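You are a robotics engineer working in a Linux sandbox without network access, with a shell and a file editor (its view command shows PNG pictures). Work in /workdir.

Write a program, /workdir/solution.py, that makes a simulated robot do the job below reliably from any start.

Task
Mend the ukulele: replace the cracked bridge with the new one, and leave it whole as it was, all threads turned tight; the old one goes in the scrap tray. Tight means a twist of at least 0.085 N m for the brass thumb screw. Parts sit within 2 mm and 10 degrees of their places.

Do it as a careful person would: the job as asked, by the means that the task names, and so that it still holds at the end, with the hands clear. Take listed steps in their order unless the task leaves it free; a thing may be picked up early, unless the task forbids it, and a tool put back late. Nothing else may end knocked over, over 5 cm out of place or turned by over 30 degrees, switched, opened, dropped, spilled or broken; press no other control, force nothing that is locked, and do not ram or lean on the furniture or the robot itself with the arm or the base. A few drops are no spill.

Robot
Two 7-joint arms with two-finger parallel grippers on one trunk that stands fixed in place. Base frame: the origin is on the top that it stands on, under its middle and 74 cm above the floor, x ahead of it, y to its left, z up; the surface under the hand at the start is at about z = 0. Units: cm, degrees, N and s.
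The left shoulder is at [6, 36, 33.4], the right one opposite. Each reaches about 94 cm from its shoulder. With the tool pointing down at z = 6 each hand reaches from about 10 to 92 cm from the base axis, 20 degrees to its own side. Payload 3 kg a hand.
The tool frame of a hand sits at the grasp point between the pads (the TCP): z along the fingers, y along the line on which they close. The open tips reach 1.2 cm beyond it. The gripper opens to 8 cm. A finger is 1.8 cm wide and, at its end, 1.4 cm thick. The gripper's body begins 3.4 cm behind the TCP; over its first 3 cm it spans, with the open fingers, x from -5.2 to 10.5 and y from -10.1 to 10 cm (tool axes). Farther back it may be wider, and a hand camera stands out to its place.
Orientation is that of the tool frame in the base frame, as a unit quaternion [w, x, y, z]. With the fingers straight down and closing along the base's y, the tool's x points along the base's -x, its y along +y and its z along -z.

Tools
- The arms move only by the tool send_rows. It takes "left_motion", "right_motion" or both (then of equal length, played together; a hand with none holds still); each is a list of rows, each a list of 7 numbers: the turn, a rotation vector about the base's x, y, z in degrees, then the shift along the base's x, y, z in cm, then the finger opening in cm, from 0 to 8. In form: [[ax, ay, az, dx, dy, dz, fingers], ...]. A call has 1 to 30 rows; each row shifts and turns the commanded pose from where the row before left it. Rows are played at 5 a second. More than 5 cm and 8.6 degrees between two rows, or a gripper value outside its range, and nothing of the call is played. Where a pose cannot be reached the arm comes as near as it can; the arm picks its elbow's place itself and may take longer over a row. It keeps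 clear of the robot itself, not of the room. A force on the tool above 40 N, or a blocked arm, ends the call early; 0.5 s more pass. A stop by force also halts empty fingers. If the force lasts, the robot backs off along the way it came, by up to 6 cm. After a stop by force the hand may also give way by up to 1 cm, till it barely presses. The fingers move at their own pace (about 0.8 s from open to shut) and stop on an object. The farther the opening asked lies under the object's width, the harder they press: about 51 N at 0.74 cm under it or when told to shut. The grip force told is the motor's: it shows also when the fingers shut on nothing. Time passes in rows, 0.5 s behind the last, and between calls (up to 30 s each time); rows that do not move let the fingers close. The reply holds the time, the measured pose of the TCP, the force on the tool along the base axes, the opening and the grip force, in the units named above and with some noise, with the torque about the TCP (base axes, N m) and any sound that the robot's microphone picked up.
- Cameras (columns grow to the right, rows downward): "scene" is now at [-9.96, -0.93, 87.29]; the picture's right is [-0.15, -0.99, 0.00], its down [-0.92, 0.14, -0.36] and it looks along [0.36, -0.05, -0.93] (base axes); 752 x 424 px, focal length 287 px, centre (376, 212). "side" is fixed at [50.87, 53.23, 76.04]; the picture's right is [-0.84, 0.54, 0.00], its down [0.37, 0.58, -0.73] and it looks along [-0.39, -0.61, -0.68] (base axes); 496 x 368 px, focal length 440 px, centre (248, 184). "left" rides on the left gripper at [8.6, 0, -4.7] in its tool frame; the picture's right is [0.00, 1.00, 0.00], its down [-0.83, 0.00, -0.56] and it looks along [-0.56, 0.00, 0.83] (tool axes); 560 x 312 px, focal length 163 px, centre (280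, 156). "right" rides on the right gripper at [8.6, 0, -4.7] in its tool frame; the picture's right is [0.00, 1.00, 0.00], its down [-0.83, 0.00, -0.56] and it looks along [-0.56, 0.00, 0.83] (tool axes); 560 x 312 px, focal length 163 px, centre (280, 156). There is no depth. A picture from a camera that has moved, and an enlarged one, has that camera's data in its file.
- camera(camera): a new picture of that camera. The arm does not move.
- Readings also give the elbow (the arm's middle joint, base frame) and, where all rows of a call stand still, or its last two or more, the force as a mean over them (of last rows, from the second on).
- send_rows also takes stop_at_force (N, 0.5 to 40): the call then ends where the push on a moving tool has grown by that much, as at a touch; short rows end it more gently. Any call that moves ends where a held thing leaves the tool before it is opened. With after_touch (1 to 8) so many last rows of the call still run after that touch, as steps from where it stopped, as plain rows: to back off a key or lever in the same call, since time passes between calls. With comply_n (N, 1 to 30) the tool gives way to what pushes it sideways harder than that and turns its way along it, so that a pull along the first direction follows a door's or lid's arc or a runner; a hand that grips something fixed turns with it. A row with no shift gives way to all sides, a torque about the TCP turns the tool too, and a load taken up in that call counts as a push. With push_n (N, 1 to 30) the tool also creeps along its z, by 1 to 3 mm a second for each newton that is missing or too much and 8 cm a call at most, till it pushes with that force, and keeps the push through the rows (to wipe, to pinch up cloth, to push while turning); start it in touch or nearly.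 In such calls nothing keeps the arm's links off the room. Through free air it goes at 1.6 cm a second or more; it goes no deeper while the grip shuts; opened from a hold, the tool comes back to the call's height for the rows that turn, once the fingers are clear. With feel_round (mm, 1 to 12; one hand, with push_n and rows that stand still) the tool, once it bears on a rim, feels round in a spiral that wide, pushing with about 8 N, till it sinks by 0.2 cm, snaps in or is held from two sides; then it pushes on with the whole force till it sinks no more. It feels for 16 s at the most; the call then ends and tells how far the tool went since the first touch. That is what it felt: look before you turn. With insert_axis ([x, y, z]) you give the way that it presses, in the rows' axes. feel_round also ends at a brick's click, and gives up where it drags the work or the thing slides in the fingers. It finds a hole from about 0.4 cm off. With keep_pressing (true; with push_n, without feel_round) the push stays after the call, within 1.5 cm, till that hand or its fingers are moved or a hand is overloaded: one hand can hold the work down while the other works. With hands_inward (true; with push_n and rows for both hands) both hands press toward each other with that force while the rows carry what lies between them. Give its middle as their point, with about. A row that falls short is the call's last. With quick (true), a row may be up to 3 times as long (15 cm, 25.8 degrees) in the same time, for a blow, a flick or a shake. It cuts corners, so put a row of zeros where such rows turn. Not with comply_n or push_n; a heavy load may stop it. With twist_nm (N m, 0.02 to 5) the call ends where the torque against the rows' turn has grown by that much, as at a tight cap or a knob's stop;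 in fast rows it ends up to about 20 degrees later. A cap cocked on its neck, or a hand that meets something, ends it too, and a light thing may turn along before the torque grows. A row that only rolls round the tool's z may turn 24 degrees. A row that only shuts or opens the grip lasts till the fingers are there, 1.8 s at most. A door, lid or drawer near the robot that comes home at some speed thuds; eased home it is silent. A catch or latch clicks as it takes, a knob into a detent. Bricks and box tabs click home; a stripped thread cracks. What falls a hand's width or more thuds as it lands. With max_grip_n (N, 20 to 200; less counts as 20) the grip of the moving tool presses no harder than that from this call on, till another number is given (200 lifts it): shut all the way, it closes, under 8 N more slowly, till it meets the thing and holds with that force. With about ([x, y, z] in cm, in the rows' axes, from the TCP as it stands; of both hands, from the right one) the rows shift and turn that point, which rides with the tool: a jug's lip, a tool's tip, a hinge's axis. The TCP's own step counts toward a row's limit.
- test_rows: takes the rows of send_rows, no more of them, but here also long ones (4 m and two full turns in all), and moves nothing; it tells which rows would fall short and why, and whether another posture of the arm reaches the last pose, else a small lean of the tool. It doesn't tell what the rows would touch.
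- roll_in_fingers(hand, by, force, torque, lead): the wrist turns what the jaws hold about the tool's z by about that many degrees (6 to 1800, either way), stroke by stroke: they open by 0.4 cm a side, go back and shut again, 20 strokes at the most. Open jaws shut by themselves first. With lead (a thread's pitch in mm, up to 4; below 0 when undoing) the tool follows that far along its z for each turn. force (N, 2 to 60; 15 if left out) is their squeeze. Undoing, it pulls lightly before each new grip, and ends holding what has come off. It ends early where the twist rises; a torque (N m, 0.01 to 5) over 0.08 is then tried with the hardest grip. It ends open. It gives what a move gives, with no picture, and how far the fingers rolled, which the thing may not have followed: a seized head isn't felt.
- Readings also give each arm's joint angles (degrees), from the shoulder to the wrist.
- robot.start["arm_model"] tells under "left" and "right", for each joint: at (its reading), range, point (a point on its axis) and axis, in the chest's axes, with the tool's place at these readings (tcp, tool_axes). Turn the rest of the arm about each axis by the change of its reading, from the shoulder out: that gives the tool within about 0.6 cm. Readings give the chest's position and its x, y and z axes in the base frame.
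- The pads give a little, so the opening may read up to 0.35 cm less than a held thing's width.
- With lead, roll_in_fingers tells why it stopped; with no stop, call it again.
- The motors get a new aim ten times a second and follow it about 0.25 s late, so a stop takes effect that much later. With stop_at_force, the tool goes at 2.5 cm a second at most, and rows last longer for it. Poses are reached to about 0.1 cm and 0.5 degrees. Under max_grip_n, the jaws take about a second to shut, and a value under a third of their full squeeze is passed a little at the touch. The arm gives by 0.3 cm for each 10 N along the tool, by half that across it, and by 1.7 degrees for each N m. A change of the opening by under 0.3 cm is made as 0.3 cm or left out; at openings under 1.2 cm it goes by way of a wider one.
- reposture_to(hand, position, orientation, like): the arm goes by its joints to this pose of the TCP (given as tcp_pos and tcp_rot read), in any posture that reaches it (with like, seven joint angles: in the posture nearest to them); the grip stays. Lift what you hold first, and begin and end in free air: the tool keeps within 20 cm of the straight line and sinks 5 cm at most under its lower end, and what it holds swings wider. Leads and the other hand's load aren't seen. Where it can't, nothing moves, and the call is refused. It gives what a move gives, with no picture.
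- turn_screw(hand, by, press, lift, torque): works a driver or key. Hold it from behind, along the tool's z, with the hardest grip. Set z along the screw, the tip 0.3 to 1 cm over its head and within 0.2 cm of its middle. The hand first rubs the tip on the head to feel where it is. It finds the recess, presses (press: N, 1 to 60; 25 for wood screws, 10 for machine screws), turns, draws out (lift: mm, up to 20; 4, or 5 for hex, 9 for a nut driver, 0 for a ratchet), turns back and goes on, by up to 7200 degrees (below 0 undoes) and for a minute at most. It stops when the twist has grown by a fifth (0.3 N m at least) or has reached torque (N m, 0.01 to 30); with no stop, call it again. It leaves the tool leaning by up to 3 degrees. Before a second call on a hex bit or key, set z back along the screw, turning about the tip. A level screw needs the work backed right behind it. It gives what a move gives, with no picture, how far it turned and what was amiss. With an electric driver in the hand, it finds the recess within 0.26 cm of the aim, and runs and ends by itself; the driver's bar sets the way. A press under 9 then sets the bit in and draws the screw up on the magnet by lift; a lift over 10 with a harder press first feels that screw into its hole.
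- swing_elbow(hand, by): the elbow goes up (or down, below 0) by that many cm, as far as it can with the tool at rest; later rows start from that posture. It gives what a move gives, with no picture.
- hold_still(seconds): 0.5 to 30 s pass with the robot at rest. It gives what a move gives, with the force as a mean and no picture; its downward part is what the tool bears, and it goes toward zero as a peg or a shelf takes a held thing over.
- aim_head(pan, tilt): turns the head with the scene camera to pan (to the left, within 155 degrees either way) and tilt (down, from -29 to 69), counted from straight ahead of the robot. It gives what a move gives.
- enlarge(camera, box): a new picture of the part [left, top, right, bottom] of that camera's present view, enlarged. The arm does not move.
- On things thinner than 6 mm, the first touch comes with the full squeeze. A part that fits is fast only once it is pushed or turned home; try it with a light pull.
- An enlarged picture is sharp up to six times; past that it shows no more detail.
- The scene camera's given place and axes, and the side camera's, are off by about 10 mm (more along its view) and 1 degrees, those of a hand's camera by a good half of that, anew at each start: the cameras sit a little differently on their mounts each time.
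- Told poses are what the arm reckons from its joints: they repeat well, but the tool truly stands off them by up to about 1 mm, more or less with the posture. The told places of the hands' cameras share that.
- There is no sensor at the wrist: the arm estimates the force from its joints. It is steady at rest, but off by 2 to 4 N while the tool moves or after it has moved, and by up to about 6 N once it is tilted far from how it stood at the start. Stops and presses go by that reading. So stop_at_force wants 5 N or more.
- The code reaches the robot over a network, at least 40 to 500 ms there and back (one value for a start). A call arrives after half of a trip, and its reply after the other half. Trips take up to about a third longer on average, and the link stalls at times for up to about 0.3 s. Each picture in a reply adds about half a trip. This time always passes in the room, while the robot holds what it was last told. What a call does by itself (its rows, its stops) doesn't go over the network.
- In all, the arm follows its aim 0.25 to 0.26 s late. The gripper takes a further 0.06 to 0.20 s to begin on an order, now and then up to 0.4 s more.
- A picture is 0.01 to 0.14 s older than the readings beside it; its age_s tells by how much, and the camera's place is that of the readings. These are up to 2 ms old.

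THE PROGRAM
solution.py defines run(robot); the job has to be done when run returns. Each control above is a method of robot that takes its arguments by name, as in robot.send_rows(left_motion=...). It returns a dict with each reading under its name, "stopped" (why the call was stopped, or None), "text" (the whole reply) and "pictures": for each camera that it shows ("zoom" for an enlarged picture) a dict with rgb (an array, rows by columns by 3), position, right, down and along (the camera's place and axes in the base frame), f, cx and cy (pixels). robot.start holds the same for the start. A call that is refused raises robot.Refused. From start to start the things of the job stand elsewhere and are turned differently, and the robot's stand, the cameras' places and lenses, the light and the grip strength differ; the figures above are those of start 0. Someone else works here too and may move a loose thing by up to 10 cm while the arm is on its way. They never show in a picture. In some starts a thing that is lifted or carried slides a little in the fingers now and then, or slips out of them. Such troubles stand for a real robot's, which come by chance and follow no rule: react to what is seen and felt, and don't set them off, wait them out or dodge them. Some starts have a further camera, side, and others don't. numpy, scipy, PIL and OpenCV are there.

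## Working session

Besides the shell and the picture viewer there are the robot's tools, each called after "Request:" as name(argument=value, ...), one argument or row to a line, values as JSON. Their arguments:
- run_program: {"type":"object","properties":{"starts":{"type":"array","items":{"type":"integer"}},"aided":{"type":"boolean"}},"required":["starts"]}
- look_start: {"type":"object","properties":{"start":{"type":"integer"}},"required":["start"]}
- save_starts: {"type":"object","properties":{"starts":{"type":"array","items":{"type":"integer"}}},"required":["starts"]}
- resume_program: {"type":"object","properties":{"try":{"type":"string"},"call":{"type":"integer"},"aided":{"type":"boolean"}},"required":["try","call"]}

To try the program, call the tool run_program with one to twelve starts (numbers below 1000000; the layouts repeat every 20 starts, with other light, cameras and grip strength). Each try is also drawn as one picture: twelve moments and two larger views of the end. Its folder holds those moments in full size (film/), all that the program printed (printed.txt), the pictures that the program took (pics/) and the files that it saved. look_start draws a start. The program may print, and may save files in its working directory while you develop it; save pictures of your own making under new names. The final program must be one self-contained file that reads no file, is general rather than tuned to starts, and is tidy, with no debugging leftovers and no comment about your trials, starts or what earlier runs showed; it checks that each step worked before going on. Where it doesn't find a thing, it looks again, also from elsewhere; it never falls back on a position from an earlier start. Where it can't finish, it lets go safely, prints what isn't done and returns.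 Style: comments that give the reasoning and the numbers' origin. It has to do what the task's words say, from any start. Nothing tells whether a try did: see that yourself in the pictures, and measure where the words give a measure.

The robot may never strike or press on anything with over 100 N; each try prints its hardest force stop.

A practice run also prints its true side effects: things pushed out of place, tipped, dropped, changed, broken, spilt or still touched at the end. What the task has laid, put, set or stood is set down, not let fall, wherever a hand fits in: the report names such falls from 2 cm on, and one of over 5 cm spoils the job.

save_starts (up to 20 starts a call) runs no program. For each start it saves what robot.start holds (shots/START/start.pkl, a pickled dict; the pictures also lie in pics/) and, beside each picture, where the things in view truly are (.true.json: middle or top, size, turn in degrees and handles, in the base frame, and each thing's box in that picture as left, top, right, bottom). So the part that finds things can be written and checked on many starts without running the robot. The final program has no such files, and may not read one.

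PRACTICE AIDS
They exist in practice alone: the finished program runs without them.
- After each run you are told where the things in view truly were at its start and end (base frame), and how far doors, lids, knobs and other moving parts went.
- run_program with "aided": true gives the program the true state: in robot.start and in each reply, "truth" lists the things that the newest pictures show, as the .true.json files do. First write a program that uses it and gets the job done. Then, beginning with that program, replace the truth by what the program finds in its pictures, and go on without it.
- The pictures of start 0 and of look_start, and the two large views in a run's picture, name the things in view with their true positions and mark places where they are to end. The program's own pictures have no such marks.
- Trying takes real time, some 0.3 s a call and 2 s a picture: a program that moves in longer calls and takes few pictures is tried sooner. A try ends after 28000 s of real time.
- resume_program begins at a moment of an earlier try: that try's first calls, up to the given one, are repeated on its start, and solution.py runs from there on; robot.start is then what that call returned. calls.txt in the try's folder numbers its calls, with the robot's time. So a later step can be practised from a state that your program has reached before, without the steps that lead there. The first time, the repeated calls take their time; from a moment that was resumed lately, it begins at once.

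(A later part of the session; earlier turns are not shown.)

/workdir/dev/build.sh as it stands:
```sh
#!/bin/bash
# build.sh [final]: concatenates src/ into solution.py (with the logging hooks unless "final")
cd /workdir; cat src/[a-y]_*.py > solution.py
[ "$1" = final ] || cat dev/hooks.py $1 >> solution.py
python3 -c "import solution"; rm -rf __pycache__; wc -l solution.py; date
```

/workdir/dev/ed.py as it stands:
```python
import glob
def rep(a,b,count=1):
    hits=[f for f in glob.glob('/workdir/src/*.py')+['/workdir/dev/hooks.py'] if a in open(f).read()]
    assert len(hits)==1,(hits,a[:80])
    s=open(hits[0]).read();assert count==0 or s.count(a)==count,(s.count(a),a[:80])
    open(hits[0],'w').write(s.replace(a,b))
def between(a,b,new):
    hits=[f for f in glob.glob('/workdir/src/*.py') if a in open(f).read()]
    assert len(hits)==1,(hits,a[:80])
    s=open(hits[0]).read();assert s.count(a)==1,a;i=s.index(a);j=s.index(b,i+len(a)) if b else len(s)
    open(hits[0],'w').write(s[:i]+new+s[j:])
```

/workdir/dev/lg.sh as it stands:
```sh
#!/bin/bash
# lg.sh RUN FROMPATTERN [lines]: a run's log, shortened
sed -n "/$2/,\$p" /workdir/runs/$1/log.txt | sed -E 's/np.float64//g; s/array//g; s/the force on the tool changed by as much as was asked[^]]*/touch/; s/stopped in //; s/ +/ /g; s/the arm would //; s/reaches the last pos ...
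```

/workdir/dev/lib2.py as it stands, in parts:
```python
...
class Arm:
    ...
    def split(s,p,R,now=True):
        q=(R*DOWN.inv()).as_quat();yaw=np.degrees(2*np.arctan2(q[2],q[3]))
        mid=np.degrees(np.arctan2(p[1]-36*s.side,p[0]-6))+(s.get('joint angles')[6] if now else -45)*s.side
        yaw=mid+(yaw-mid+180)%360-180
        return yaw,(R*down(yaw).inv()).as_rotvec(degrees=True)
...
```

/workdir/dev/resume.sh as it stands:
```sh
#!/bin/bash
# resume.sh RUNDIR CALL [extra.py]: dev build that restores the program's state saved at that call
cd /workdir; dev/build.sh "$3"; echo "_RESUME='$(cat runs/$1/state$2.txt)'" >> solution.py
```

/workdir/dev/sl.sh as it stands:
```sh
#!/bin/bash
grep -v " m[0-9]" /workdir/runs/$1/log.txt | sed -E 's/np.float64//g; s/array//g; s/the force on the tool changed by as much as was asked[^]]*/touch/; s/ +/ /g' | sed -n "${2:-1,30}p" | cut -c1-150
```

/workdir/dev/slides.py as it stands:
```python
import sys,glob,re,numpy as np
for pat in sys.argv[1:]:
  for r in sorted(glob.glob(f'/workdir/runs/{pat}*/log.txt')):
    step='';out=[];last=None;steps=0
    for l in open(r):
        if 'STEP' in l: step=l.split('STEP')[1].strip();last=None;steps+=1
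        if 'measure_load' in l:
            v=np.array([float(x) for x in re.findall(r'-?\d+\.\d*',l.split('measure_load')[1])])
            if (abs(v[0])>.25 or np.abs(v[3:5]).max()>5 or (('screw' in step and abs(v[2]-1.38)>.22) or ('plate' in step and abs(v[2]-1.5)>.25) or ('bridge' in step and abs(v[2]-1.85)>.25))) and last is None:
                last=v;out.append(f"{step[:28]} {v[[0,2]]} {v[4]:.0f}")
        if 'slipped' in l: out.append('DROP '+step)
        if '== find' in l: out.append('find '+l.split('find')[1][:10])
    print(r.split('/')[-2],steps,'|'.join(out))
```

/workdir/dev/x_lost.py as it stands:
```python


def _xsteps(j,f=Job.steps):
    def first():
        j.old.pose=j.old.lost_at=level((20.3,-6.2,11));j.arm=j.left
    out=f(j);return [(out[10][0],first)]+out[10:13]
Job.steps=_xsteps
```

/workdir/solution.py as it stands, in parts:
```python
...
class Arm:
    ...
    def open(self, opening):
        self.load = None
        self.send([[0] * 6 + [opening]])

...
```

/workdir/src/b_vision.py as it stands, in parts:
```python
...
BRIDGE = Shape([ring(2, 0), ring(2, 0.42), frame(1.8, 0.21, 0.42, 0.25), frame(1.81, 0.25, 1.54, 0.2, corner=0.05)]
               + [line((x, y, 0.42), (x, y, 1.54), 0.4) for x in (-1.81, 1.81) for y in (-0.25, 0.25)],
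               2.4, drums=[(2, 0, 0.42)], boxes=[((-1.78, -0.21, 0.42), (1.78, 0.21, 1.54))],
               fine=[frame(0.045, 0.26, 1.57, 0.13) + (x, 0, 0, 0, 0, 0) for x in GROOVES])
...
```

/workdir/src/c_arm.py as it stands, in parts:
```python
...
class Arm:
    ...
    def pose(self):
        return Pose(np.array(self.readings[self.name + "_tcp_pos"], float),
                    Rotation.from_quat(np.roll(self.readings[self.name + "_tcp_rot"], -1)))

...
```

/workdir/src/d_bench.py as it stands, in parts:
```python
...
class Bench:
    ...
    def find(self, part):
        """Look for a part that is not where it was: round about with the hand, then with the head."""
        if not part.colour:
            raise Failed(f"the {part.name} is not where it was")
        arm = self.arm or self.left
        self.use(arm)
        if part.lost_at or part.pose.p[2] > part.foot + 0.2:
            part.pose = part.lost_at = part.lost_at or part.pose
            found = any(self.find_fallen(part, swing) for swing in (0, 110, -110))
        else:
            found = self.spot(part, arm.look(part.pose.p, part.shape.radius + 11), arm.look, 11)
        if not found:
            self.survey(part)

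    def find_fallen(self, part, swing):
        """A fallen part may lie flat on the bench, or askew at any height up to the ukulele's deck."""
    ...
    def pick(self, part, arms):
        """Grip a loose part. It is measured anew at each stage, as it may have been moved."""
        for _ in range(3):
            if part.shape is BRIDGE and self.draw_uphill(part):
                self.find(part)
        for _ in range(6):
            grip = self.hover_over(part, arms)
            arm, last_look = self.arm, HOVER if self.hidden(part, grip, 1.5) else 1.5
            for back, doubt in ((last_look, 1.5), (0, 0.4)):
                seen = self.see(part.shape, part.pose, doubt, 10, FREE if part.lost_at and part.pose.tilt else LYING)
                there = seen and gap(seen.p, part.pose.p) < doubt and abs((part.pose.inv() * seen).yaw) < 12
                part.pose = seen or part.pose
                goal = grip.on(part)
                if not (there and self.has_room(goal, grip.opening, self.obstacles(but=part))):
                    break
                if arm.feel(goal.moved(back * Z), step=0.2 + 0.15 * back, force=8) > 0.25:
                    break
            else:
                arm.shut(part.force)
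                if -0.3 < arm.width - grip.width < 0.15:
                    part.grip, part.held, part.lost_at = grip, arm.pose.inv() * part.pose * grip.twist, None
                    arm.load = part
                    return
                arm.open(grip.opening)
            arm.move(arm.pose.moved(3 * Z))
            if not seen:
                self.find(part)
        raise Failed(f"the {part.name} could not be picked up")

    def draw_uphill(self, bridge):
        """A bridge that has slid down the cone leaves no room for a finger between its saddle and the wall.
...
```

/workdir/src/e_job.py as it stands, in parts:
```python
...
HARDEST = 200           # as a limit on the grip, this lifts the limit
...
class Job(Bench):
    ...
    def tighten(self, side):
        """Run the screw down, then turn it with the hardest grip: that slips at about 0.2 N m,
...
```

Request:
run_program(
  starts=[212,213,214,215,216,217,218,219,220,221,222,223],
)

```text
start 212: the program ran to its end; ended at 849 s after 364 calls; force stops 0; side effects: none; picture: runs/054_start212/film.png
truly, at the start (base frame, cm): new bridge middle [33.4, 22.4, 0.8], turned -15.0 degrees; cover plate middle [27.0, 3.0, 6.6], turned -90.0 degrees; brass thumb screw middle [27.0, 10.3, 6.2], turned -90.0 degrees; brass thumb screw middle [27.0, -4.3, 6.2], turned -90.0 degrees; cracked bridge middle [27.0, 3.0, 5.8], turned -90.0 degrees; scrap tray top [19.0, -20.5, 0.4], turned 90.0 degrees; resonator leaflet middle [51.2, -3.3, 13.3], turned -89.0 degrees; pickup leaflet middle [57.9, 55.0, 13.3], turned -90.0 degrees; resonator ukulele middle [27.0, -12.7, 3.9], turned -90.0 degrees
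truly, at the end (base frame, cm): new bridge middle [27.0, 2.7, 5.8], turned 89.0 degrees; cover plate middle [27.0, 2.8, 6.6], turned -91.0 degrees; brass thumb screw middle [27.1, 10.1, 6.2], turned 122.0 degrees; brass thumb screw middle [26.9, -4.5, 6.2], turned 81.0 degrees; cracked bridge middle [18.1, -20.4, 1.2], turned -72.0 degrees; scrap tray top [19.0, -20.5, 0.4], turned 90.0 degrees

start 213: the program ran to its end; ended at 880 s after 366 calls; force stops 0; side effects: none; picture: runs/054_start213/film.png
truly, at the start (base frame, cm): new bridge middle [35.4, 21.1, 0.8], turned 86.0 degrees; cover plate middle [27.0, 3.0, 6.6], turned -90.0 degrees; brass thumb screw middle [27.0, 10.3, 6.2], turned -90.0 degrees; brass thumb screw middle [27.0, -4.3, 6.2], turned -90.0 degrees; cracked bridge middle [27.0, 3.0, 5.8], turned -90.0 degrees; scrap tray top [19.0, -20.5, 0.4], turned 90.0 degrees; pickup leaflet middle [57.8, 55.0, 13.3], turned -90.0 degrees; resonator leaflet middle [52.1, -3.3, 13.3], turned -98.0 degrees; black screw coil middle [37.5, 44.0, 0.6], turned -90.0 degrees; open nickel cover middle [38.0, 55.0, 0.9], turned -90.0 degrees; pickup base plate middle [29.0, 53.7, 2.4], turned -90.0 degrees
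truly, at the end (base frame, cm): new bridge middle [27.1, 2.8, 5.8], turned 90.0 degrees; cover plate middle [27.1, 2.9, 6.6], turned -90.0 degrees; brass thumb screw middle [27.1, 10.2, 6.2], turned 41.0 degrees; brass thumb screw middle [27.0, -4.4, 6.2], turned 95.0 degrees; cracked bridge middle [17.9, -20.4, 1.2], turned -72.0 degrees; scrap tray top [19.0, -20.5, 0.4], turned 90.0 degrees

start 214: the program ran to its end; ended at 838 s after 356 calls; force stops 0; side effects: none; picture: runs/054_start214/film.png
truly, at the start (base frame, cm): new bridge middle [23.4, 12.9, 0.8], turned 97.0 degrees; cover plate middle [22.0, -2.0, 6.6], turned -90.0 degrees; brass thumb screw middle [22.0, 5.3, 6.2], turned -90.0 degrees; brass thumb screw middle [22.0, -9.3, 6.2], turned -90.0 degrees; cracked bridge middle [22.0, -2.0, 5.8], turned -90.0 degrees; scrap tray top [14.0, -25.5, 0.4], turned 90.0 degrees; resonator leaflet middle [46.6, -6.6, 13.3], turned -102.0 degrees; polish bottle middle [27.5, -53.5, 4.1], turned -90.0 degrees
truly, at the end (base frame, cm): new bridge middle [22.0, -2.3, 5.8], turned 90.0 degrees; cover plate middle [22.0, -2.2, 6.6], turned -90.0 degrees; brass thumb screw middle [22.0, 5.1, 6.2], turned 63.0 degrees; brass thumb screw middle [22.0, -9.5, 6.2], turned 35.0 degrees; cracked bridge middle [15.2, -23.3, 1.2], turned -47.0 degrees; scrap tray top [14.0, -25.5, 0.4], turned 90.0 degrees

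start 215: the program ran to its end; ended at 850 s after 352 calls; force stops 0; side effects: none; picture: runs/054_start215/film.png
truly, at the start (base frame, cm): new bridge middle [31.5, 27.1, 0.8], turned 158.0 degrees; cover plate middle [27.0, 3.0, 6.6], turned -90.0 degrees; brass thumb screw middle [27.0, 10.3, 6.2], turned -90.0 degrees; brass thumb screw middle [27.0, -4.3, 6.2], turned -90.0 degrees; cracked bridge middle [27.0, 3.0, 5.8], turned -90.0 degrees; scrap tray top [19.0, -20.5, 0.4], turned 90.0 degrees; resonator leaflet middle [56.9, 0.7, 13.3], turned -88.0 degrees; pickup leaflet middle [57.9, 55.0, 13.3], turned -90.0 degrees; black screw coil middle [37.5, 44.0, 0.6], turned -90.0 degrees; resonator ukulele middle [27.0, -12.7, 3.9], turned -90.0 degrees; open nickel cover middle [38.0, 55.0, 0.9], turned -90.0 degrees; pickup base plate middle [29.1, 53.7, 2.4], turned -90.0 degrees; scrap tray middle [19.0, -20.5, 1.1], turned -90.0 degrees
truly, at the end (base frame, cm): new bridge middle [27.1, 2.8, 5.8], turned -91.0 degrees; cover plate middle [27.0, 2.8, 6.6], turned -91.0 degrees; brass thumb screw middle [27.1, 10.1, 6.2], turned 77.0 degrees; brass thumb screw middle [26.9, -4.5, 6.2], turned 69.0 degrees; cracked bridge middle [17.9, -20.3, 1.2], turned -72.0 degrees; scrap tray top [19.0, -20.5, 0.4], turned 90.0 degrees

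start 216: the program ran to its end; ended at 906 s after 360 calls; force stops 0; side effects: none; picture: runs/054_start216/film.png
truly, at the start (base frame, cm): new bridge middle [44.3, 22.3, 0.8], turned -37.0 degrees; cover plate middle [32.0, -2.0, 6.6], turned -90.0 degrees; brass thumb screw middle [32.0, 5.3, 6.2], turned -90.0 degrees; brass thumb screw middle [32.0, -9.3, 6.2], turned -90.0 degrees; cracked bridge middle [32.0, -2.0, 5.8], turned -90.0 degrees; scrap tray top [24.0, -25.5, 0.4], turned 90.0 degrees; resonator leaflet middle [56.1, -4.5, 13.3], turned -96.0 degrees; black screw coil middle [42.5, 39.0, 0.6], turned -90.0 degrees; polish bottle middle [37.5, -53.5, 4.1], turned -90.0 degrees; pickup leaflet middle [62.9, 50.0, 13.3], turned -90.0 degrees; duster middle [53.9, -64.2, 2.5], its own corners [[55.2, -54.6, 0.1], [50.9, -63.3, 0.1], [53.8, -70.8, 0.1], [52.8, -60.4, 4.2]], 16% lying open
truly, at the end (base frame, cm): new bridge middle [32.1, -2.1, 5.8], turned 90.0 degrees; cover plate middle [32.1, -2.0, 6.6], turned -91.0 degrees; brass thumb screw middle [32.3, 5.3, 6.2], turned 63.0 degrees; brass thumb screw middle [31.9, -9.3, 6.2], turned 43.0 degrees; cracked bridge middle [23.1, -25.2, 1.2], turned -59.0 degrees; scrap tray top [24.0, -25.4, 0.4], turned 90.0 degrees

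start 217: the program ran to its end; ended at 884 s after 365 calls; force stops 0; side effects: none; picture: runs/054_start217/film.png
truly, at the start (base frame, cm): new bridge middle [45.9, 18.6, 0.8], turned -90.0 degrees; cover plate middle [32.0, 3.0, 6.6], turned -90.0 degrees; brass thumb screw middle [32.0, 10.3, 6.2], turned -90.0 degrees; brass thumb screw middle [32.0, -4.3, 6.2], turned -90.0 degrees; cracked bridge middle [32.0, 3.0, 5.8], turned -90.0 degrees; scrap tray top [24.0, -20.5, 0.4], turned 90.0 degrees; resonator leaflet middle [58.6, -13.5, 13.3], turned -81.0 degrees; pickup leaflet middle [62.8, 55.0, 13.3], turned -90.0 degrees; resonator ukulele middle [32.0, -12.7, 3.9], turned -90.0 degrees; black screw coil middle [42.5, 44.0, 0.6], turned -90.0 degrees; scrap tray middle [24.0, -20.5, 1.1], turned -90.0 degrees; polish bottle middle [37.5, -48.5, 4.1], turned -90.0 degrees; open nickel cover middle [43.0, 55.0, 0.9], turned -90.0 degrees
truly, at the end (base frame, cm): new bridge middle [32.0, 2.8, 5.8], turned -91.0 degrees; cover plate middle [32.0, 2.9, 6.6], turned -91.0 degrees; brass thumb screw middle [32.1, 10.1, 6.2], turned 74.0 degrees; brass thumb screw middle [31.9, -4.5, 6.2], turned 43.0 degrees; cracked bridge middle [22.9, -20.3, 1.2], turned -57.0 degrees; scrap tray top [24.0, -20.5, 0.4], turned 90.0 degrees

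start 218: the program ran to its end; ended at 856 s after 364 calls; force stops 0; side effects: none; picture: runs/054_start218/film.png
truly, at the start (base frame, cm): new bridge middle [25.0, 23.3, 0.8], turned 42.0 degrees; cover plate middle [27.0, -2.0, 6.6], turned -90.0 degrees; brass thumb screw middle [27.0, 5.3, 6.2], turned -90.0 degrees; brass thumb screw middle [27.0, -9.3, 6.2], turned -90.0 degrees; scrap tray top [19.0, -25.5, 0.4], turned 90.0 degrees; resonator leaflet middle [48.6, 0.3, 13.3], turned -89.0 degrees; black screw coil middle [37.5, 39.0, 0.6], turned -90.0 degrees; pickup leaflet middle [57.9, 50.0, 13.3], turned -90.0 degrees; polish bottle middle [32.5, -53.5, 4.1], turned -90.0 degrees; duster middle [48.9, -64.3, 2.5], its own corners [[50.1, -54.6, 0.1], [45.9, -63.3, 0.1], [48.8, -70.9, 0.1], [47.7, -60.4, 4.2]], 16% lying open
truly, at the end (base frame, cm): new bridge middle [27.2, -1.9, 5.8], turned 90.0 degrees; cover plate middle [27.2, -1.9, 6.6], turned -91.0 degrees; brass thumb screw middle [27.2, 5.4, 6.2], turned 67.0 degrees; brass thumb screw middle [27.0, -9.2, 6.2], turned 65.0 degrees; cracked bridge middle [19.0, -23.3, 1.2], turned -63.0 degrees; scrap tray top [19.0, -25.5, 0.4], turned 90.0 degrees

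start 219: the program ran to its end; ended at 913 s after 394 calls; force stops 0; side effects: none; picture: runs/054_start219/film.png
truly, at the start (base frame, cm): new bridge middle [23.3, 18.6, 0.8], turned 137.0 degrees; cover plate middle [22.0, -2.0, 6.6], turned -90.0 degrees; brass thumb screw middle [22.0, 5.3, 6.2], turned -90.0 degrees; brass thumb screw middle [22.0, -9.3, 6.2], turned -90.0 degrees; cracked bridge middle [22.0, -2.0, 5.8], turned -90.0 degrees; scrap tray top [14.0, -25.5, 0.4], turned 90.0 degrees; resonator leaflet middle [49.4, -21.0, 13.3], turned -88.0 degrees; polish bottle middle [27.5, -53.5, 4.1], turned -90.0 degrees; resonator ukulele middle [22.0, -17.7, 3.9], turned -90.0 degrees; pickup leaflet middle [52.9, 50.0, 13.3], turned -90.0 degrees; scrap tray middle [14.0, -25.5, 1.1], turned -90.0 degrees; duster middle [43.9, -64.2, 2.5], its own corners [[45.2, -54.6, 0.1], [40.9, -63.3, 0.1], [43.8, -70.8, 0.1], [42.8, -60.4, 4.2]], 16% lying open
truly, at the end (base frame, cm): new bridge middle [22.0, -2.3, 5.8], turned -90.0 degrees; cover plate middle [22.0, -2.3, 6.6], turned -90.0 degrees; brass thumb screw middle [22.0, 5.1, 6.2], turned 89.0 degrees; brass thumb screw middle [21.9, -9.5, 6.2], turned 126.0 degrees; cracked bridge middle [13.9, -23.4, 1.2], turned -9.0 degrees; scrap tray top [14.0, -25.5, 0.4], turned 90.0 degrees
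Could not seat the new bridge: the new bridge has slipped out of the fingers

start 220: the program ran to its end; ended at 1019 s after 398 calls; force stops 0; side effects: none; picture: runs/054_start220/film.png
truly, at the start (base frame, cm): new bridge middle [32.1, 17.3, 0.8], turned -45.0 degrees; cover plate middle [22.0, -2.0, 6.6], turned -90.0 degrees; brass thumb screw middle [22.0, 5.3, 6.2], turned -90.0 degrees; brass thumb screw middle [22.0, -9.3, 6.2], turned -90.0 degrees; cracked bridge middle [22.0, -2.0, 5.8], turned -90.0 degrees; scrap tray top [14.0, -25.5, 0.4], turned 90.0 degrees; resonator leaflet middle [50.5, -17.6, 13.3], turned -95.0 degrees; pickup leaflet middle [52.9, 50.0, 13.3], turned -90.0 degrees; black screw coil middle [32.5, 39.0, 0.6], turned -90.0 degrees; resonator ukulele middle [22.0, -17.7, 3.9], turned -90.0 degrees; polish bottle middle [27.5, -53.5, 4.1], turned -90.0 degrees
truly, at the end (base frame, cm): new bridge middle [22.0, -2.3, 5.8], turned 90.0 degrees; cover plate middle [21.9, -2.3, 6.6], turned -91.0 degrees; brass thumb screw middle [22.1, 5.1, 6.2], turned 58.0 degrees; brass thumb screw middle [21.9, -9.5, 6.2], turned -23.0 degrees; cracked bridge middle [13.8, -23.3, 1.2], turned -9.0 degrees; scrap tray top [14.0, -25.5, 0.4], turned 90.0 degrees
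Could not tighten the neck screw: a thumb screw does not get tight

start 221: the program ran to its end; ended at 833 s after 366 calls; force stops 0; side effects: none; picture: runs/054_start221/film.png
truly, at the start (base frame, cm): new bridge middle [42.0, 22.9, 0.8], turned -127.0 degrees; cover plate middle [32.0, -2.0, 6.6], turned -90.0 degrees; brass thumb screw middle [32.0, 5.3, 6.2], turned -90.0 degrees; brass thumb screw middle [32.0, -9.3, 6.2], turned -90.0 degrees; cracked bridge middle [32.0, -2.0, 5.8], turned -90.0 degrees; scrap tray top [24.0, -25.5, 0.4], turned 90.0 degrees; resonator leaflet middle [60.8, -18.1, 13.3], turned -88.0 degrees; black screw coil middle [42.5, 39.0, 0.6], turned -90.0 degrees; pickup leaflet middle [62.9, 50.0, 13.3], turned -90.0 degrees; polish bottle middle [37.5, -53.5, 4.1], turned -90.0 degrees; resonator ukulele middle [32.0, -17.7, 3.9], turned -90.0 degrees; open nickel cover middle [43.0, 50.0, 0.9], turned -90.0 degrees
truly, at the end (base frame, cm): new bridge middle [32.0, -2.2, 5.8], turned -91.0 degrees; cover plate middle [32.0, -2.2, 6.6], turned -91.0 degrees; brass thumb screw middle [32.1, 5.1, 6.2], turned 61.0 degrees; brass thumb screw middle [31.9, -9.5, 6.2], turned 90.0 degrees; cracked bridge middle [23.0, -25.3, 1.2], turned -59.0 degrees; scrap tray top [24.0, -25.5, 0.4], turned 90.0 degrees

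start 222: the program ran to its end; ended at 877 s after 373 calls; force stops 0; side effects: none; picture: runs/054_start222/film.png
truly, at the start (base frame, cm): new bridge middle [42.8, 21.3, 0.8], turned 93.0 degrees; cover plate middle [32.0, -2.0, 6.6], turned -90.0 degrees; brass thumb screw middle [32.0, 5.3, 6.2], turned -90.0 degrees; brass thumb screw middle [32.0, -9.3, 6.2], turned -90.0 degrees; cracked bridge middle [32.0, -2.0, 5.8], turned -90.0 degrees; scrap tray top [24.0, -25.5, 0.4], turned 90.0 degrees; resonator leaflet middle [60.0, -17.9, 13.3], turned -98.0 degrees; polish bottle middle [37.5, -53.5, 4.1], turned -90.0 degrees; pickup leaflet middle [62.9, 50.0, 13.3], turned -90.0 degrees; black screw coil middle [42.5, 39.0, 0.6], turned -90.0 degrees
truly, at the end (base frame, cm): new bridge middle [32.0, -2.3, 5.8], turned 90.0 degrees; cover plate middle [32.0, -2.2, 6.6], turned -90.0 degrees; brass thumb screw middle [32.0, 5.1, 6.2], turned 82.0 degrees; brass thumb screw middle [31.9, -9.5, 6.2], turned 61.0 degrees; cracked bridge middle [23.2, -23.6, 1.2], turned -58.0 degrees; scrap tray top [24.0, -25.5, 0.4], turned 90.0 degrees

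start 223: the program ran to its end; ended at 873 s after 366 calls; force stops 0; side effects: none; picture: runs/054_start223/film.png
truly, at the start (base frame, cm): new bridge middle [27.7, 20.9, 0.8], turned 159.0 degrees; cover plate middle [22.0, 3.0, 6.6], turned -90.0 degrees; brass thumb screw middle [22.0, 10.3, 6.2], turned -90.0 degrees; brass thumb screw middle [22.0, -4.3, 6.2], turned -90.0 degrees; cracked bridge middle [22.0, 3.0, 5.8], turned -90.0 degrees; scrap tray top [14.0, -20.5, 0.4], turned 90.0 degrees; resonator leaflet middle [46.0, 6.8, 13.3], turned -95.0 degrees; pickup leaflet middle [52.9, 55.0, 13.3], turned -90.0 degrees; black screw coil middle [32.5, 44.0, 0.6], turned -90.0 degrees
truly, at the end (base frame, cm): new bridge middle [22.0, 2.7, 5.8], turned 90.0 degrees; cover plate middle [22.0, 2.8, 6.6], turned -90.0 degrees; brass thumb screw middle [22.0, 10.1, 6.2], turned 73.0 degrees; brass thumb screw middle [22.0, -4.5, 6.2], turned 87.0 degrees; cracked bridge middle [12.8, -18.3, 1.2], turned -57.0 degrees; scrap tray top [14.0, -20.5, 0.4], turned 90.0 degrees
```

```bash
cd /workdir; dev/lg.sh 054_start220 "STEP put the neck screw in$" 80 | grep -v approach | cut -c1-130; for r in runs/045_start* runs/054_start*; do echo $(basename $r) $(grep -E "torque grew|bears_twist" $r/log.txt | sed -E 's/.*stopped in row ([0-9]).*/r\1/; s/.*bears_twist //; s/np\.//') '|' $(grep screw_height $r/log.txt | awk '{print $3}' | tail -8); done
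```

```text
611#249 #### STEP put the neck screw in
616#252 m087_HEAD r 0.8 ly [16.03 14.58 1.6 ] y-0.0 t0.0 s0.88
616#252 == pick thumb screw cpu71
620#255 m088_HEAD r 1.5 ly [16.02 14.6 1.6 ] y-0.1 t0.0 s0.89
623#257 m089_HEAD r 0.4 ly [16.02 14.6 1.6 ] y-0.1 t0.0 s0.86
629#259 shut (([15.98, 14.61, 3.01]), 1.28, 25.3)
636#264 m090_SCREW r 1.0 free [21.82 -9.39 8.17] y0.5 t0.7 s0.88
636#264 measure_load (([-0. , 0.01, 1.41]), ([-0.2 , 0.12, -7.84]))
636#265 m091_EAR_HOLE r 0.5 ly [22. -9.39 6.3 ] y-179.4 t0.0 s0.80
636#265 thread [-0.02 0.05 0. ]
643#269 line_up [-0.03 -0.05 0.76]
646#270 ! send_rows ['row 11 (right hand): touch] [21.96, -9.39, 8.18] [2.3, 1.0, -1.2] 1.28
646#270 set_down ((-0.05), '[21.96 -9.39 6.77] y7.8 t0.0')
649#272 #### STEP start the neck screw
651#274 m092_HEAD r 0.8 lev [21.87 -9.5 6.79] y-0.0 t0.0 s0.80
651#274 screw_height 0.488
707#285 m093_HEAD r 0.8 lev [21.83 -9.59 6.51] y-0.0 t0.0 s0.86
707#285 screw_height 0.208
707#285 #### STEP put the tail screw in
711#288 m094_HEAD r 0.8 ly [16.03 18.53 1.6 ] y-0.0 t0.0 s0.86
711#288 == pick thumb screw cpu72
715#291 m095_HEAD r 1.5 ly [16.01 18.51 1.6 ] y-0.1 t0.0 s0.84
718#293 m096_HEAD r 0.4 ly [16. 18.5 1.6] y-0.1 t0.0 s0.87
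723#295 shut (([15.98, 18.47, 3.01]), 1.28, 30.6)
730#300 m097_SCREW r 1.0 free [21.87 5.35 8.21] y-0.3 t0.6 s0.86
730#300 measure_load (([-0.06, 0.04, 1.41]), ([ 0.06, -0.41, -1.84]))
730#301 m098_EAR_HOLE r 0.5 ly [22. 5.08 6.3 ] y-0.8 t0.0 s0.94
730#301 thread [0.1 0.02 0. ]
736#305 line_up [-0.01 -0.04 0.8 ]
739#306 ! send_rows ['row 10 (right hand): touch] [22.12, 5.04, 8.21] [0.7, -0.7, 2.8] 1.28
739#306 set_down ((-0.02), '[22.07 5.08 6.8 ] y1.7 t0.2')
742#308 #### STEP start the tail screw
744#310 m099_HEAD r 0.8 lev [22.04 5.02 6.83] y-0.0 t0.0 s0.82
744#310 screw_height 0.527
800#321 m100_HEAD r 0.8 lev [22. 5.01 6.51] y-0.0 t0.0 s0.85
800#321 screw_height 0.206
800#321 #### STEP tighten the tail screw
804#325 m101_HEAD r 0.8 lev [22.03 4.99 6.49] y-0.0 t0.0 s0.79
804#325 screw_height 0.192
864#337 shut (([22.05, 5.04, 7.67]), 1.24, 51.9)
865#338 ! send_rows ['row 2 (right hand): the torque grew by the amount asked; the commanded pose is now the measured one'] [22.05
867#339 bears_twist True
870#341 m102_HEAD r 0.8 lev [21.98 5.04 6.29] y-0.0 t0.0 s0.83
870#341 screw_height -0.007
870#341 #### STEP tighten the neck screw
875#345 m103_HEAD r 0.8 lev [21.84 -9.56 6.49] y-0.0 t0.0 s0.82
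875#345 screw_height 0.195
935#357 shut (([21.92, -9.55, 7.86]), 1.19, 52.2)
938#359 bears_twist False
940#361 shut (([21.88, -9.5 , 7.77]), 1.22, 52.4)
944#363 bears_twist False
947#365 shut (([21.9 , -9.66, 7.69]), 1.24, 52.1)
948#366 ! send_rows ['row 4 (right hand): the torque grew by the amount asked; the commanded pose is now the measured one'] [21.9,
950#367 bears_twist False
953#369 m104_HEAD r 0.8 lev [21.87 -9.57 6.32] y-0.0 t0.0 s0.82
953#369 screw_height 0.016
953#369 XXXX Failed('a thumb screw does not get tight') ['tighten']
957#373 m105_HEAD r 0.8 lev [21.88 -9.56 6.32] y-0.1 t0.0 s0.82
957#373 screw_height 0.017
992#382 shut (([21.93, -9.63, 7.82]), 1.17, 52.2)
994#383 ! send_rows ['row 3 (right hand): the torque grew by the amount asked; the commanded pose is now the measured one'] [21.93
995#384 bears_twist False
998#386 shut (([21.92, -9.57, 7.75]), 1.24, 52.1)
999#387 ! send_rows ['row 3 (right hand): the torque grew by the amount asked; the commanded pose is now the measured one'] [21.91
1000#388 bears_twist False
1003#390 shut (([21.91, -9.57, 7.74]), 1.24, 52.0)
1004#391 ! send_rows ['row 3 (right hand): the torque grew by the amount asked; the commanded pose is now the measured one'] [21.9
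1006#392 bears_twist True
1008#394 m106_HEAD r 0.8 lev [21.87 -9.57 6.3 ] y-0.0 t0.0 s0.76
1008#394 screw_height -0.003
1008#394 #### STEP get the hands clear
045_start200 r2 True r2 True | 0.494 0.299 0.536 0.214 0.204 0.062 0.203 0.036
045_start201 False r2 True r2 True | 0.477 0.181 0.492 0.181 0.169 -0.005 0.143 0.04
045_start202 r2 True r2 True | 0.487 0.212 0.497 0.176 0.171 0.023 0.195 0.032
045_start203 r2 True r3 True | 0.488 0.215 0.474 0.184 0.207 -0.008 0.188 0.028
045_start204 r2 True r2 True | 0.488 0.188 0.502 0.178 0.174 0.024 0.143 0.007
045_start205 r2 True r2 True | 0.473 0.198 0.515 0.221 0.193 0.01 0.207 0.025
045_start206 False r4 False False r2 True r2 True | 0.498 0.176 0.181 0.004 -0.027 0.001 0.188 -0.004
045_start207 r2 True r3 False r2 True | 0.5 0.216 0.519 0.197 0.198 0.025 0.189 0.025
045_start208 r2 True r2 True | 0.491 0.172 0.491 0.171 0.201 0.014 0.165 -0.004
045_start209 r2 True r2 True | 0.443 0.107 0.46 0.17 0.155 -0.023 0.094 -0.053
045_start210 | 0.029 0.517 0.026 0.504
045_start211 r2 True r2 True | 0.51 0.185 0.505 0.213 0.184 0.033 0.189 -0.002
054_start212 r2 True r4 False r2 True | 0.505 0.207 0.531 0.212 0.218 0.031 0.192 0.036
054_start213 r2 True r2 True | 0.496 0.213 0.488 0.17 0.171 -0.016 0.209 0.037
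054_start214 r2 True r2 True | 0.455 0.133 0.492 0.217 0.184 0.013 0.197 -0.005
054_start215 r4 False r2 True r2 True | 0.473 0.155 0.474 0.193 0.159 0.027 0.164 0.002
054_start216 r2 True r2 True | 0.49 0.205 0.516 0.172 0.184 0.034 0.185 0.003
054_start217 r2 True r2 True | 0.501 0.202 0.523 0.223 0.2 0.036 0.201 0.004
054_start218 r2 True r2 True | 0.469 0.194 0.506 0.202 0.203 0.008 0.16 -0.013
054_start219 r2 True r2 True | 0.52 0.204 0.493 0.235 0.228 0.03 0.23 0.05
054_start220 r2 True False False r4 False r3 False r3 False r3 True | 0.527 0.206 0.192 -0.007 0.195 0.016 0.017 -0.003
054_start221 r2 True r2 True | 0.485 0.198 0.498 0.203 0.179 -0.012 0.158 -0.009
054_start222 r3 False r2 True r2 True | 0.5 0.204 0.495 0.182 0.212 -0.001 0.213 0.008
054_start223 r2 True r2 True | 0.485 0.193 0.512 0.215 0.226 0.041 0.205 0.033
```

```bash
cd /workdir && cat dev/x_tq.py; dev/sl.sh 054_start219 1,400 | sed -n '/STEP seat the new/,/STEP put the cover/p' | head -40; python3 dev/slides.py 054
```

```text
def run(robot):
    rd=dict(robot.start);L,R=Arm(robot,'left',rd),Arm(robot,'right',rd)
    out=open('log.txt','w');P=lambda *a:print(*a,file=out,flush=True)
    c=at([t for t in robot.start['truth'] if t['name']=='cover plate'][0]['centre'],0)
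    for a in (L,R): a.opening=2.2;a.rise(48)
    R.take_posture(PARKED);L.take_posture(PARKED);R.take_posture(READY)
    s=c+[0,7.3,0];z=7.65
    def yaw(): return [(t['yaw'],t['centre'][2]) for t in robot.camera(camera='right')['truth'] if 'thumb' in t['name'] and t['centre'][1]>c[1]]
    R.move(Pose(at(s,11),down(150)));R.feel(Pose(at(s,z),down(150)),step=.5)
    def back(): R.open(2.2);R.move(Pose(at(s,z),down(150)))
    for g in (0,20,200,0):
        if g: R.shut(g)
        T=[]
        for i in range(30):
            R.send([[0,0,-4,0,0,0,R.opening]]);T.append(rd['right_ft_torque'][2])
        P('steps grip',g,rd['right_gripper_force'],np.mean(T[4:]).round(3),np.std(T[4:]).round(3),T,yaw());back()
    for g in (0,200):
        for t in (.06,.1,.14,.18,.24,.32):
            res=[]
            for k in range(3):
                if g: R.shut(g)
                st=R.send([[0,0,-4,0,0,0,R.opening]]*20,twist_nm=t);res.append((bool(st),round(150-R.angles(R.pose)[0])));back()
                if st and t==.06 and k==0: P(st)
            P('twist',g,t,res)
    P(yaw())
    for t in (None,.09,.09,.12):
        r=robot.roll_in_fingers(hand='right',by=90,lead=.8,**({'torque':t} if t else {}));rd.update(r)
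        P(t,r['time'],r['stopped'],[l for l in r['text'].split('\n') if 'rolled' in l or 'strokes' in l or 'sound' in l],R.pose.p,R.angles(R.pose).round(),yaw());back()
    R.move(Pose(at(s,7.9),down(90)));R.shut(200);F=[]
    for i in range(14):
        if R.send([[0,0,0,0,0,-.1,0]]): break
        F.append((rd['right_tcp_pos'][2],rd['right_contact_force'][2]))
    P(F);R.open(2.2);R.rise(15)
478#200 #### STEP seat the new bridge
480#201 == pick new bridge cpu74
480#201 draw_uphill False
480#201 draw_uphill False
480#201 draw_uphill False
497#208 approach (0, 'right', ([23.6 , 18.72, 6.91]), ([47., 0., 0., -0.]), [62, 30, 10, 121, -9, 30, 32])
506#213 shut (([23.45, 18.62, 1.84]), 0.4, 26.9)
511#215 approach (0, 'right', ([22.01, -2.06, 13.92]), ([181., 0., 0., 0.]), [42, -7, 24, 161, 7, 26, -120])
513#217 ! send_rows ['stopped in row 6 (right hand): the held thing left the tool; the commanded pose is now the measured one'] [21.96, -2.11, 11.34] 
513#217 XXXX Failed('the new bridge has slipped out of the fingers') ['seat_new_bridge', 'lower_bridge', 'feel', 'send', 'call']
514#218 == pick new bridge cpu75
514#218 draw_uphill False
514#218 draw_uphill False
514#218 draw_uphill False
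520#220 approach (0, 'right', ([23.4 , 18.59, 6.87]), ([47., -0., -0., -0.]), [60, 30, 12, 122, -11, 30, 33])
522#222 == find new bridge cpu75
525#224 approach (0, 'right', ([22.06, -2.16, 19.05]), ([110., -0., 0., -0.]), [50, -16, 16, 160, 8, 36, -51])
525#240 find_fallen (np.True_, '[21.96 -2.14 5.06] y-179.0 t0.5')
546#242 approach (0, 'right', ([21.94, -2.18, 11.87]), ([181., -0., -0., 0.]), [56, -2, 9, 161, 0, 22, -116])
554#247 shut (([21.82, -2.1 , 6.94]), 0.4, 27.7)
556#249 approach (0, 'right', ([22. , -2.19, 13.82]), ([180., 0., 0., -0.]), [53, -6, 12, 161, 4, 25, -118])
560#252 measure_load (([0.07, 0.03, 1.91]), ([-0.27, 0.16, 0. ]))
563#255 line_up [ 0.01 -0.01 0.78]
566#256 ! send_rows ['stopped in row 11 (right hand): touch] [21.89, -2.13, 6.96] [-1.2, 0.9, 1.3] 0.4
566#256 set_down ((0.05), '[21.95 -2.16 5.05] y-179.7 t0.2')
569#260 #### STEP put the cover plate on
054_start212 20 put the cover plate on [0.42 2.03] -1
054_start213 20 put the cover plate on [0.39 1.68] -0
054_start214 20 
054_start215 20 put the cover plate on [0.32 1.65] 0
054_start216 20 
054_start217 20 put the cover plate on [0.44 1.55] 1
054_start218 20 
054_start219 20 DROP seat the new bridge|find  new bridg
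054_start220 20 
054_start221 20 find  cover pla
054_start222 20 find  new bridg
054_start223 20 find  new bridg|put the cover plate on [0.43 1.69] -0
```

```bash
cd /workdir/dev && cat > e_.py <<'EOF'
from ed import *
rep("""        for _ in range(3):
            if part.shape is BRIDGE and self.draw_uphill(part):
                self.find(part)
""","")
rep("""            found = any(self.find_fallen(part, swing) for swing in (0, 110, -110))
""","""            for tries_left in (3, 2, 1, 0):
                found = any(self.find_fallen(part, swing) for swing in (0, 110, -110))
                if not (found and tries_left and part.shape is BRIDGE and self.draw_uphill(part)):
                    break
""")
EOF
grep -q "tries_left" ../src/d_bench.py || python3 e_.py
cat > x_tight.py <<'EOF'


def _xsteps(j):
    def yaw():
        t=[t for t in j.robot.camera(camera='right')['truth'] if 'thumb' in t['name'] and t['centre'][1]<j.ukulele.p[1]]
        return [(x['yaw'],x['centre']) for x in t]
    spin,bears=Job.spin,Job.bears_twist
    def spin2(s,*a,**k): spin(s,*a,**k);print('spin',round(a[2]),k,s.arm.pose.p,yaw())
    def bears2(s,*a): r=bears(s,*a);print('bears',r,s.arm.pose.p,yaw());return r
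    Job.spin,Job.bears_twist=spin2,bears2
    def more():
        for k in range(2): j.spin(-1,0,-380,rows=4,force=HARDEST)
    return [("tighten the neck screw",lambda:j.tighten(-1)),("more",more)]
Job.steps=_xsteps
EOF
cd ..; dev/resume.sh 054_start220 341 dev/x_tight.py
```

```text
1726 solution.py
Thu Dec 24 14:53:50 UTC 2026
```

Request:
resume_program(
  try="054_start220",
  call=341,
  aided=true,
)

```text
start 220: the program ran to its end; ended at 1055 s after 68 calls; force stops 0; side effects: none; picture: runs/055_start220/film.png
truly, at the start (base frame, cm): new bridge middle [32.1, 17.3, 0.8], turned -45.0 degrees; cover plate middle [22.0, -2.0, 6.6], turned -90.0 degrees; brass thumb screw middle [22.0, 5.3, 6.2], turned -90.0 degrees; brass thumb screw middle [22.0, -9.3, 6.2], turned -90.0 degrees; cracked bridge middle [22.0, -2.0, 5.8], turned -90.0 degrees; scrap tray top [14.0, -25.5, 0.4], turned 90.0 degrees; resonator leaflet middle [50.5, -17.6, 13.3], turned -95.0 degrees; pickup leaflet middle [52.9, 50.0, 13.3], turned -90.0 degrees; black screw coil middle [32.5, 39.0, 0.6], turned -90.0 degrees; resonator ukulele middle [22.0, -17.7, 3.9], turned -90.0 degrees; polish bottle middle [27.5, -53.5, 4.1], turned -90.0 degrees
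truly, at the end (base frame, cm): new bridge middle [22.0, -2.3, 5.8], turned 90.0 degrees; cover plate middle [22.0, -2.2, 6.6], turned -90.0 degrees; brass thumb screw middle [22.1, 5.1, 6.2], turned 57.0 degrees; brass thumb screw middle [21.9, -9.5, 6.2], turned 64.0 degrees; cracked bridge middle [13.7, -23.3, 1.2], turned -8.0 degrees; scrap tray top [14.0, -25.5, 0.4], turned 90.0 degrees
spin -893 {} [21.86 -9.57  8.  ] [(90.0, [21.9, -9.5, 6.2])]
spin -380 {'rows': 4, 'force': 200} [21.82 -9.53  7.66] [(68.0, [21.9, -9.5, 6.2])]
bears False [21.9  -9.55  7.86] [(68.0, [21.9, -9.5, 6.2])]
bears False [21.88 -9.6   7.65] [(68.0, [21.9, -9.5, 6.2])]
bears False [21.93 -9.56  7.68] [(67.0, [21.9, -9.5, 6.2])]
Could not tighten the neck screw: a thumb screw does not get tight
spin -70 {} [21.86 -9.56  7.91] [(67.0, [21.9, -9.5, 6.2])]
spin -380 {'rows': 4, 'force': 200} [21.88 -9.54  7.68] [(66.0, [21.9, -9.5, 6.2])]
bears True [21.91 -9.57  7.86] [(66.0, [21.9, -9.5, 6.2])]
spin -380 {'rows': 4, 'force': 200} [21.82 -9.54  7.67] [(65.0, [21.9, -9.5, 6.2])]
spin -380 {'rows': 4, 'force': 200} [21.91 -9.55  7.67] [(64.0, [21.9, -9.5, 6.2])]
```

```bash
cd /workdir && grep -il "crack[^e]\|sound" runs/045_start*/log.txt runs/054_start*/log.txt | head; grep -ih "sound" runs/045_start*/log.txt runs/054_start*/log.txt | cut -c1-200 | head -5; dev/build.sh final; awk 'length>120' solution.py; python3 - <<'EOF'
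import ast,re
s=open('/workdir/solution.py').read();t=ast.parse(s)
names=set()
for n in ast.walk(t):
    if isinstance(n,(ast.FunctionDef,ast.ClassDef)): names.add(n.name)
    if isinstance(n,ast.Name) and isinstance(n.ctx,ast.Store): names.add(n.id)
    if isinstance(n,ast.alias): names.add(n.asname or n.name)
print('unused',[n for n in names if len(re.findall(r'\b'+n+r'\b',s))<2])
print([l for l in s.split('\n') if re.search(r'open\(["\']|pickle|truth|trial|\bruns?\b|debug|imwrite',l)])
EOF
cp solution.py dev/sol_cand.py; dev/resume.sh 045_start210 169 dev/x_lost.py
```

```text
1611 solution.py
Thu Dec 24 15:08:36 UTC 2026
unused ['run', '__mul__']
['def run(robot):']
1719 solution.py
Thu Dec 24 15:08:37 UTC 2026
```

Request:
resume_program(
  try="045_start210",
  call=190,
)

```text
start 210: the program ran to its end; ended at 670 s after 112 calls; force stops 0; side effects: none; picture: runs/056_start210/film.png
truly, at the start (base frame, cm): new bridge middle [22.2, 13.9, 0.8], turned -41.0 degrees; cover plate middle [22.0, -2.0, 6.6], turned -90.0 degrees; brass thumb screw middle [22.0, 5.3, 6.2], turned -90.0 degrees; brass thumb screw middle [22.0, -9.3, 6.2], turned -90.0 degrees; cracked bridge middle [22.0, -2.0, 5.8], turned -90.0 degrees; scrap tray top [14.0, -25.5, 0.4], turned 90.0 degrees; resonator leaflet middle [49.0, -3.4, 13.3], turned -101.0 degrees; polish bottle middle [27.5, -53.5, 4.1], turned -90.0 degrees; pickup leaflet middle [52.9, 50.0, 13.3], turned -90.0 degrees; black screw coil middle [32.5, 39.0, 0.6], turned -90.0 degrees; duster middle [43.9, -64.3, 2.5], its own corners [[45.1, -54.6, 0.1], [40.9, -63.3, 0.1], [43.8, -70.9, 0.1], [42.7, -60.4, 4.2]], 16% lying open
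truly, at the end (base frame, cm): new bridge middle [22.2, -1.9, 5.8], turned 90.0 degrees; cover plate middle [22.2, -1.8, 6.6], turned -90.0 degrees; brass thumb screw middle [16.1, 18.6, 1.6], turned 110.0 degrees; brass thumb screw middle [16.1, 14.5, 1.6], turned 108.0 degrees; cracked bridge middle [14.0, -23.4, 1.2], turned -8.0 degrees; scrap tray top [14.0, -25.5, 0.4], turned 90.0 degrees
```

```bash
cd /workdir && dev/build.sh final && cp solution.py dev/sol_057.py
```

```text
1611 solution.py
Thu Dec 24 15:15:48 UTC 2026
```

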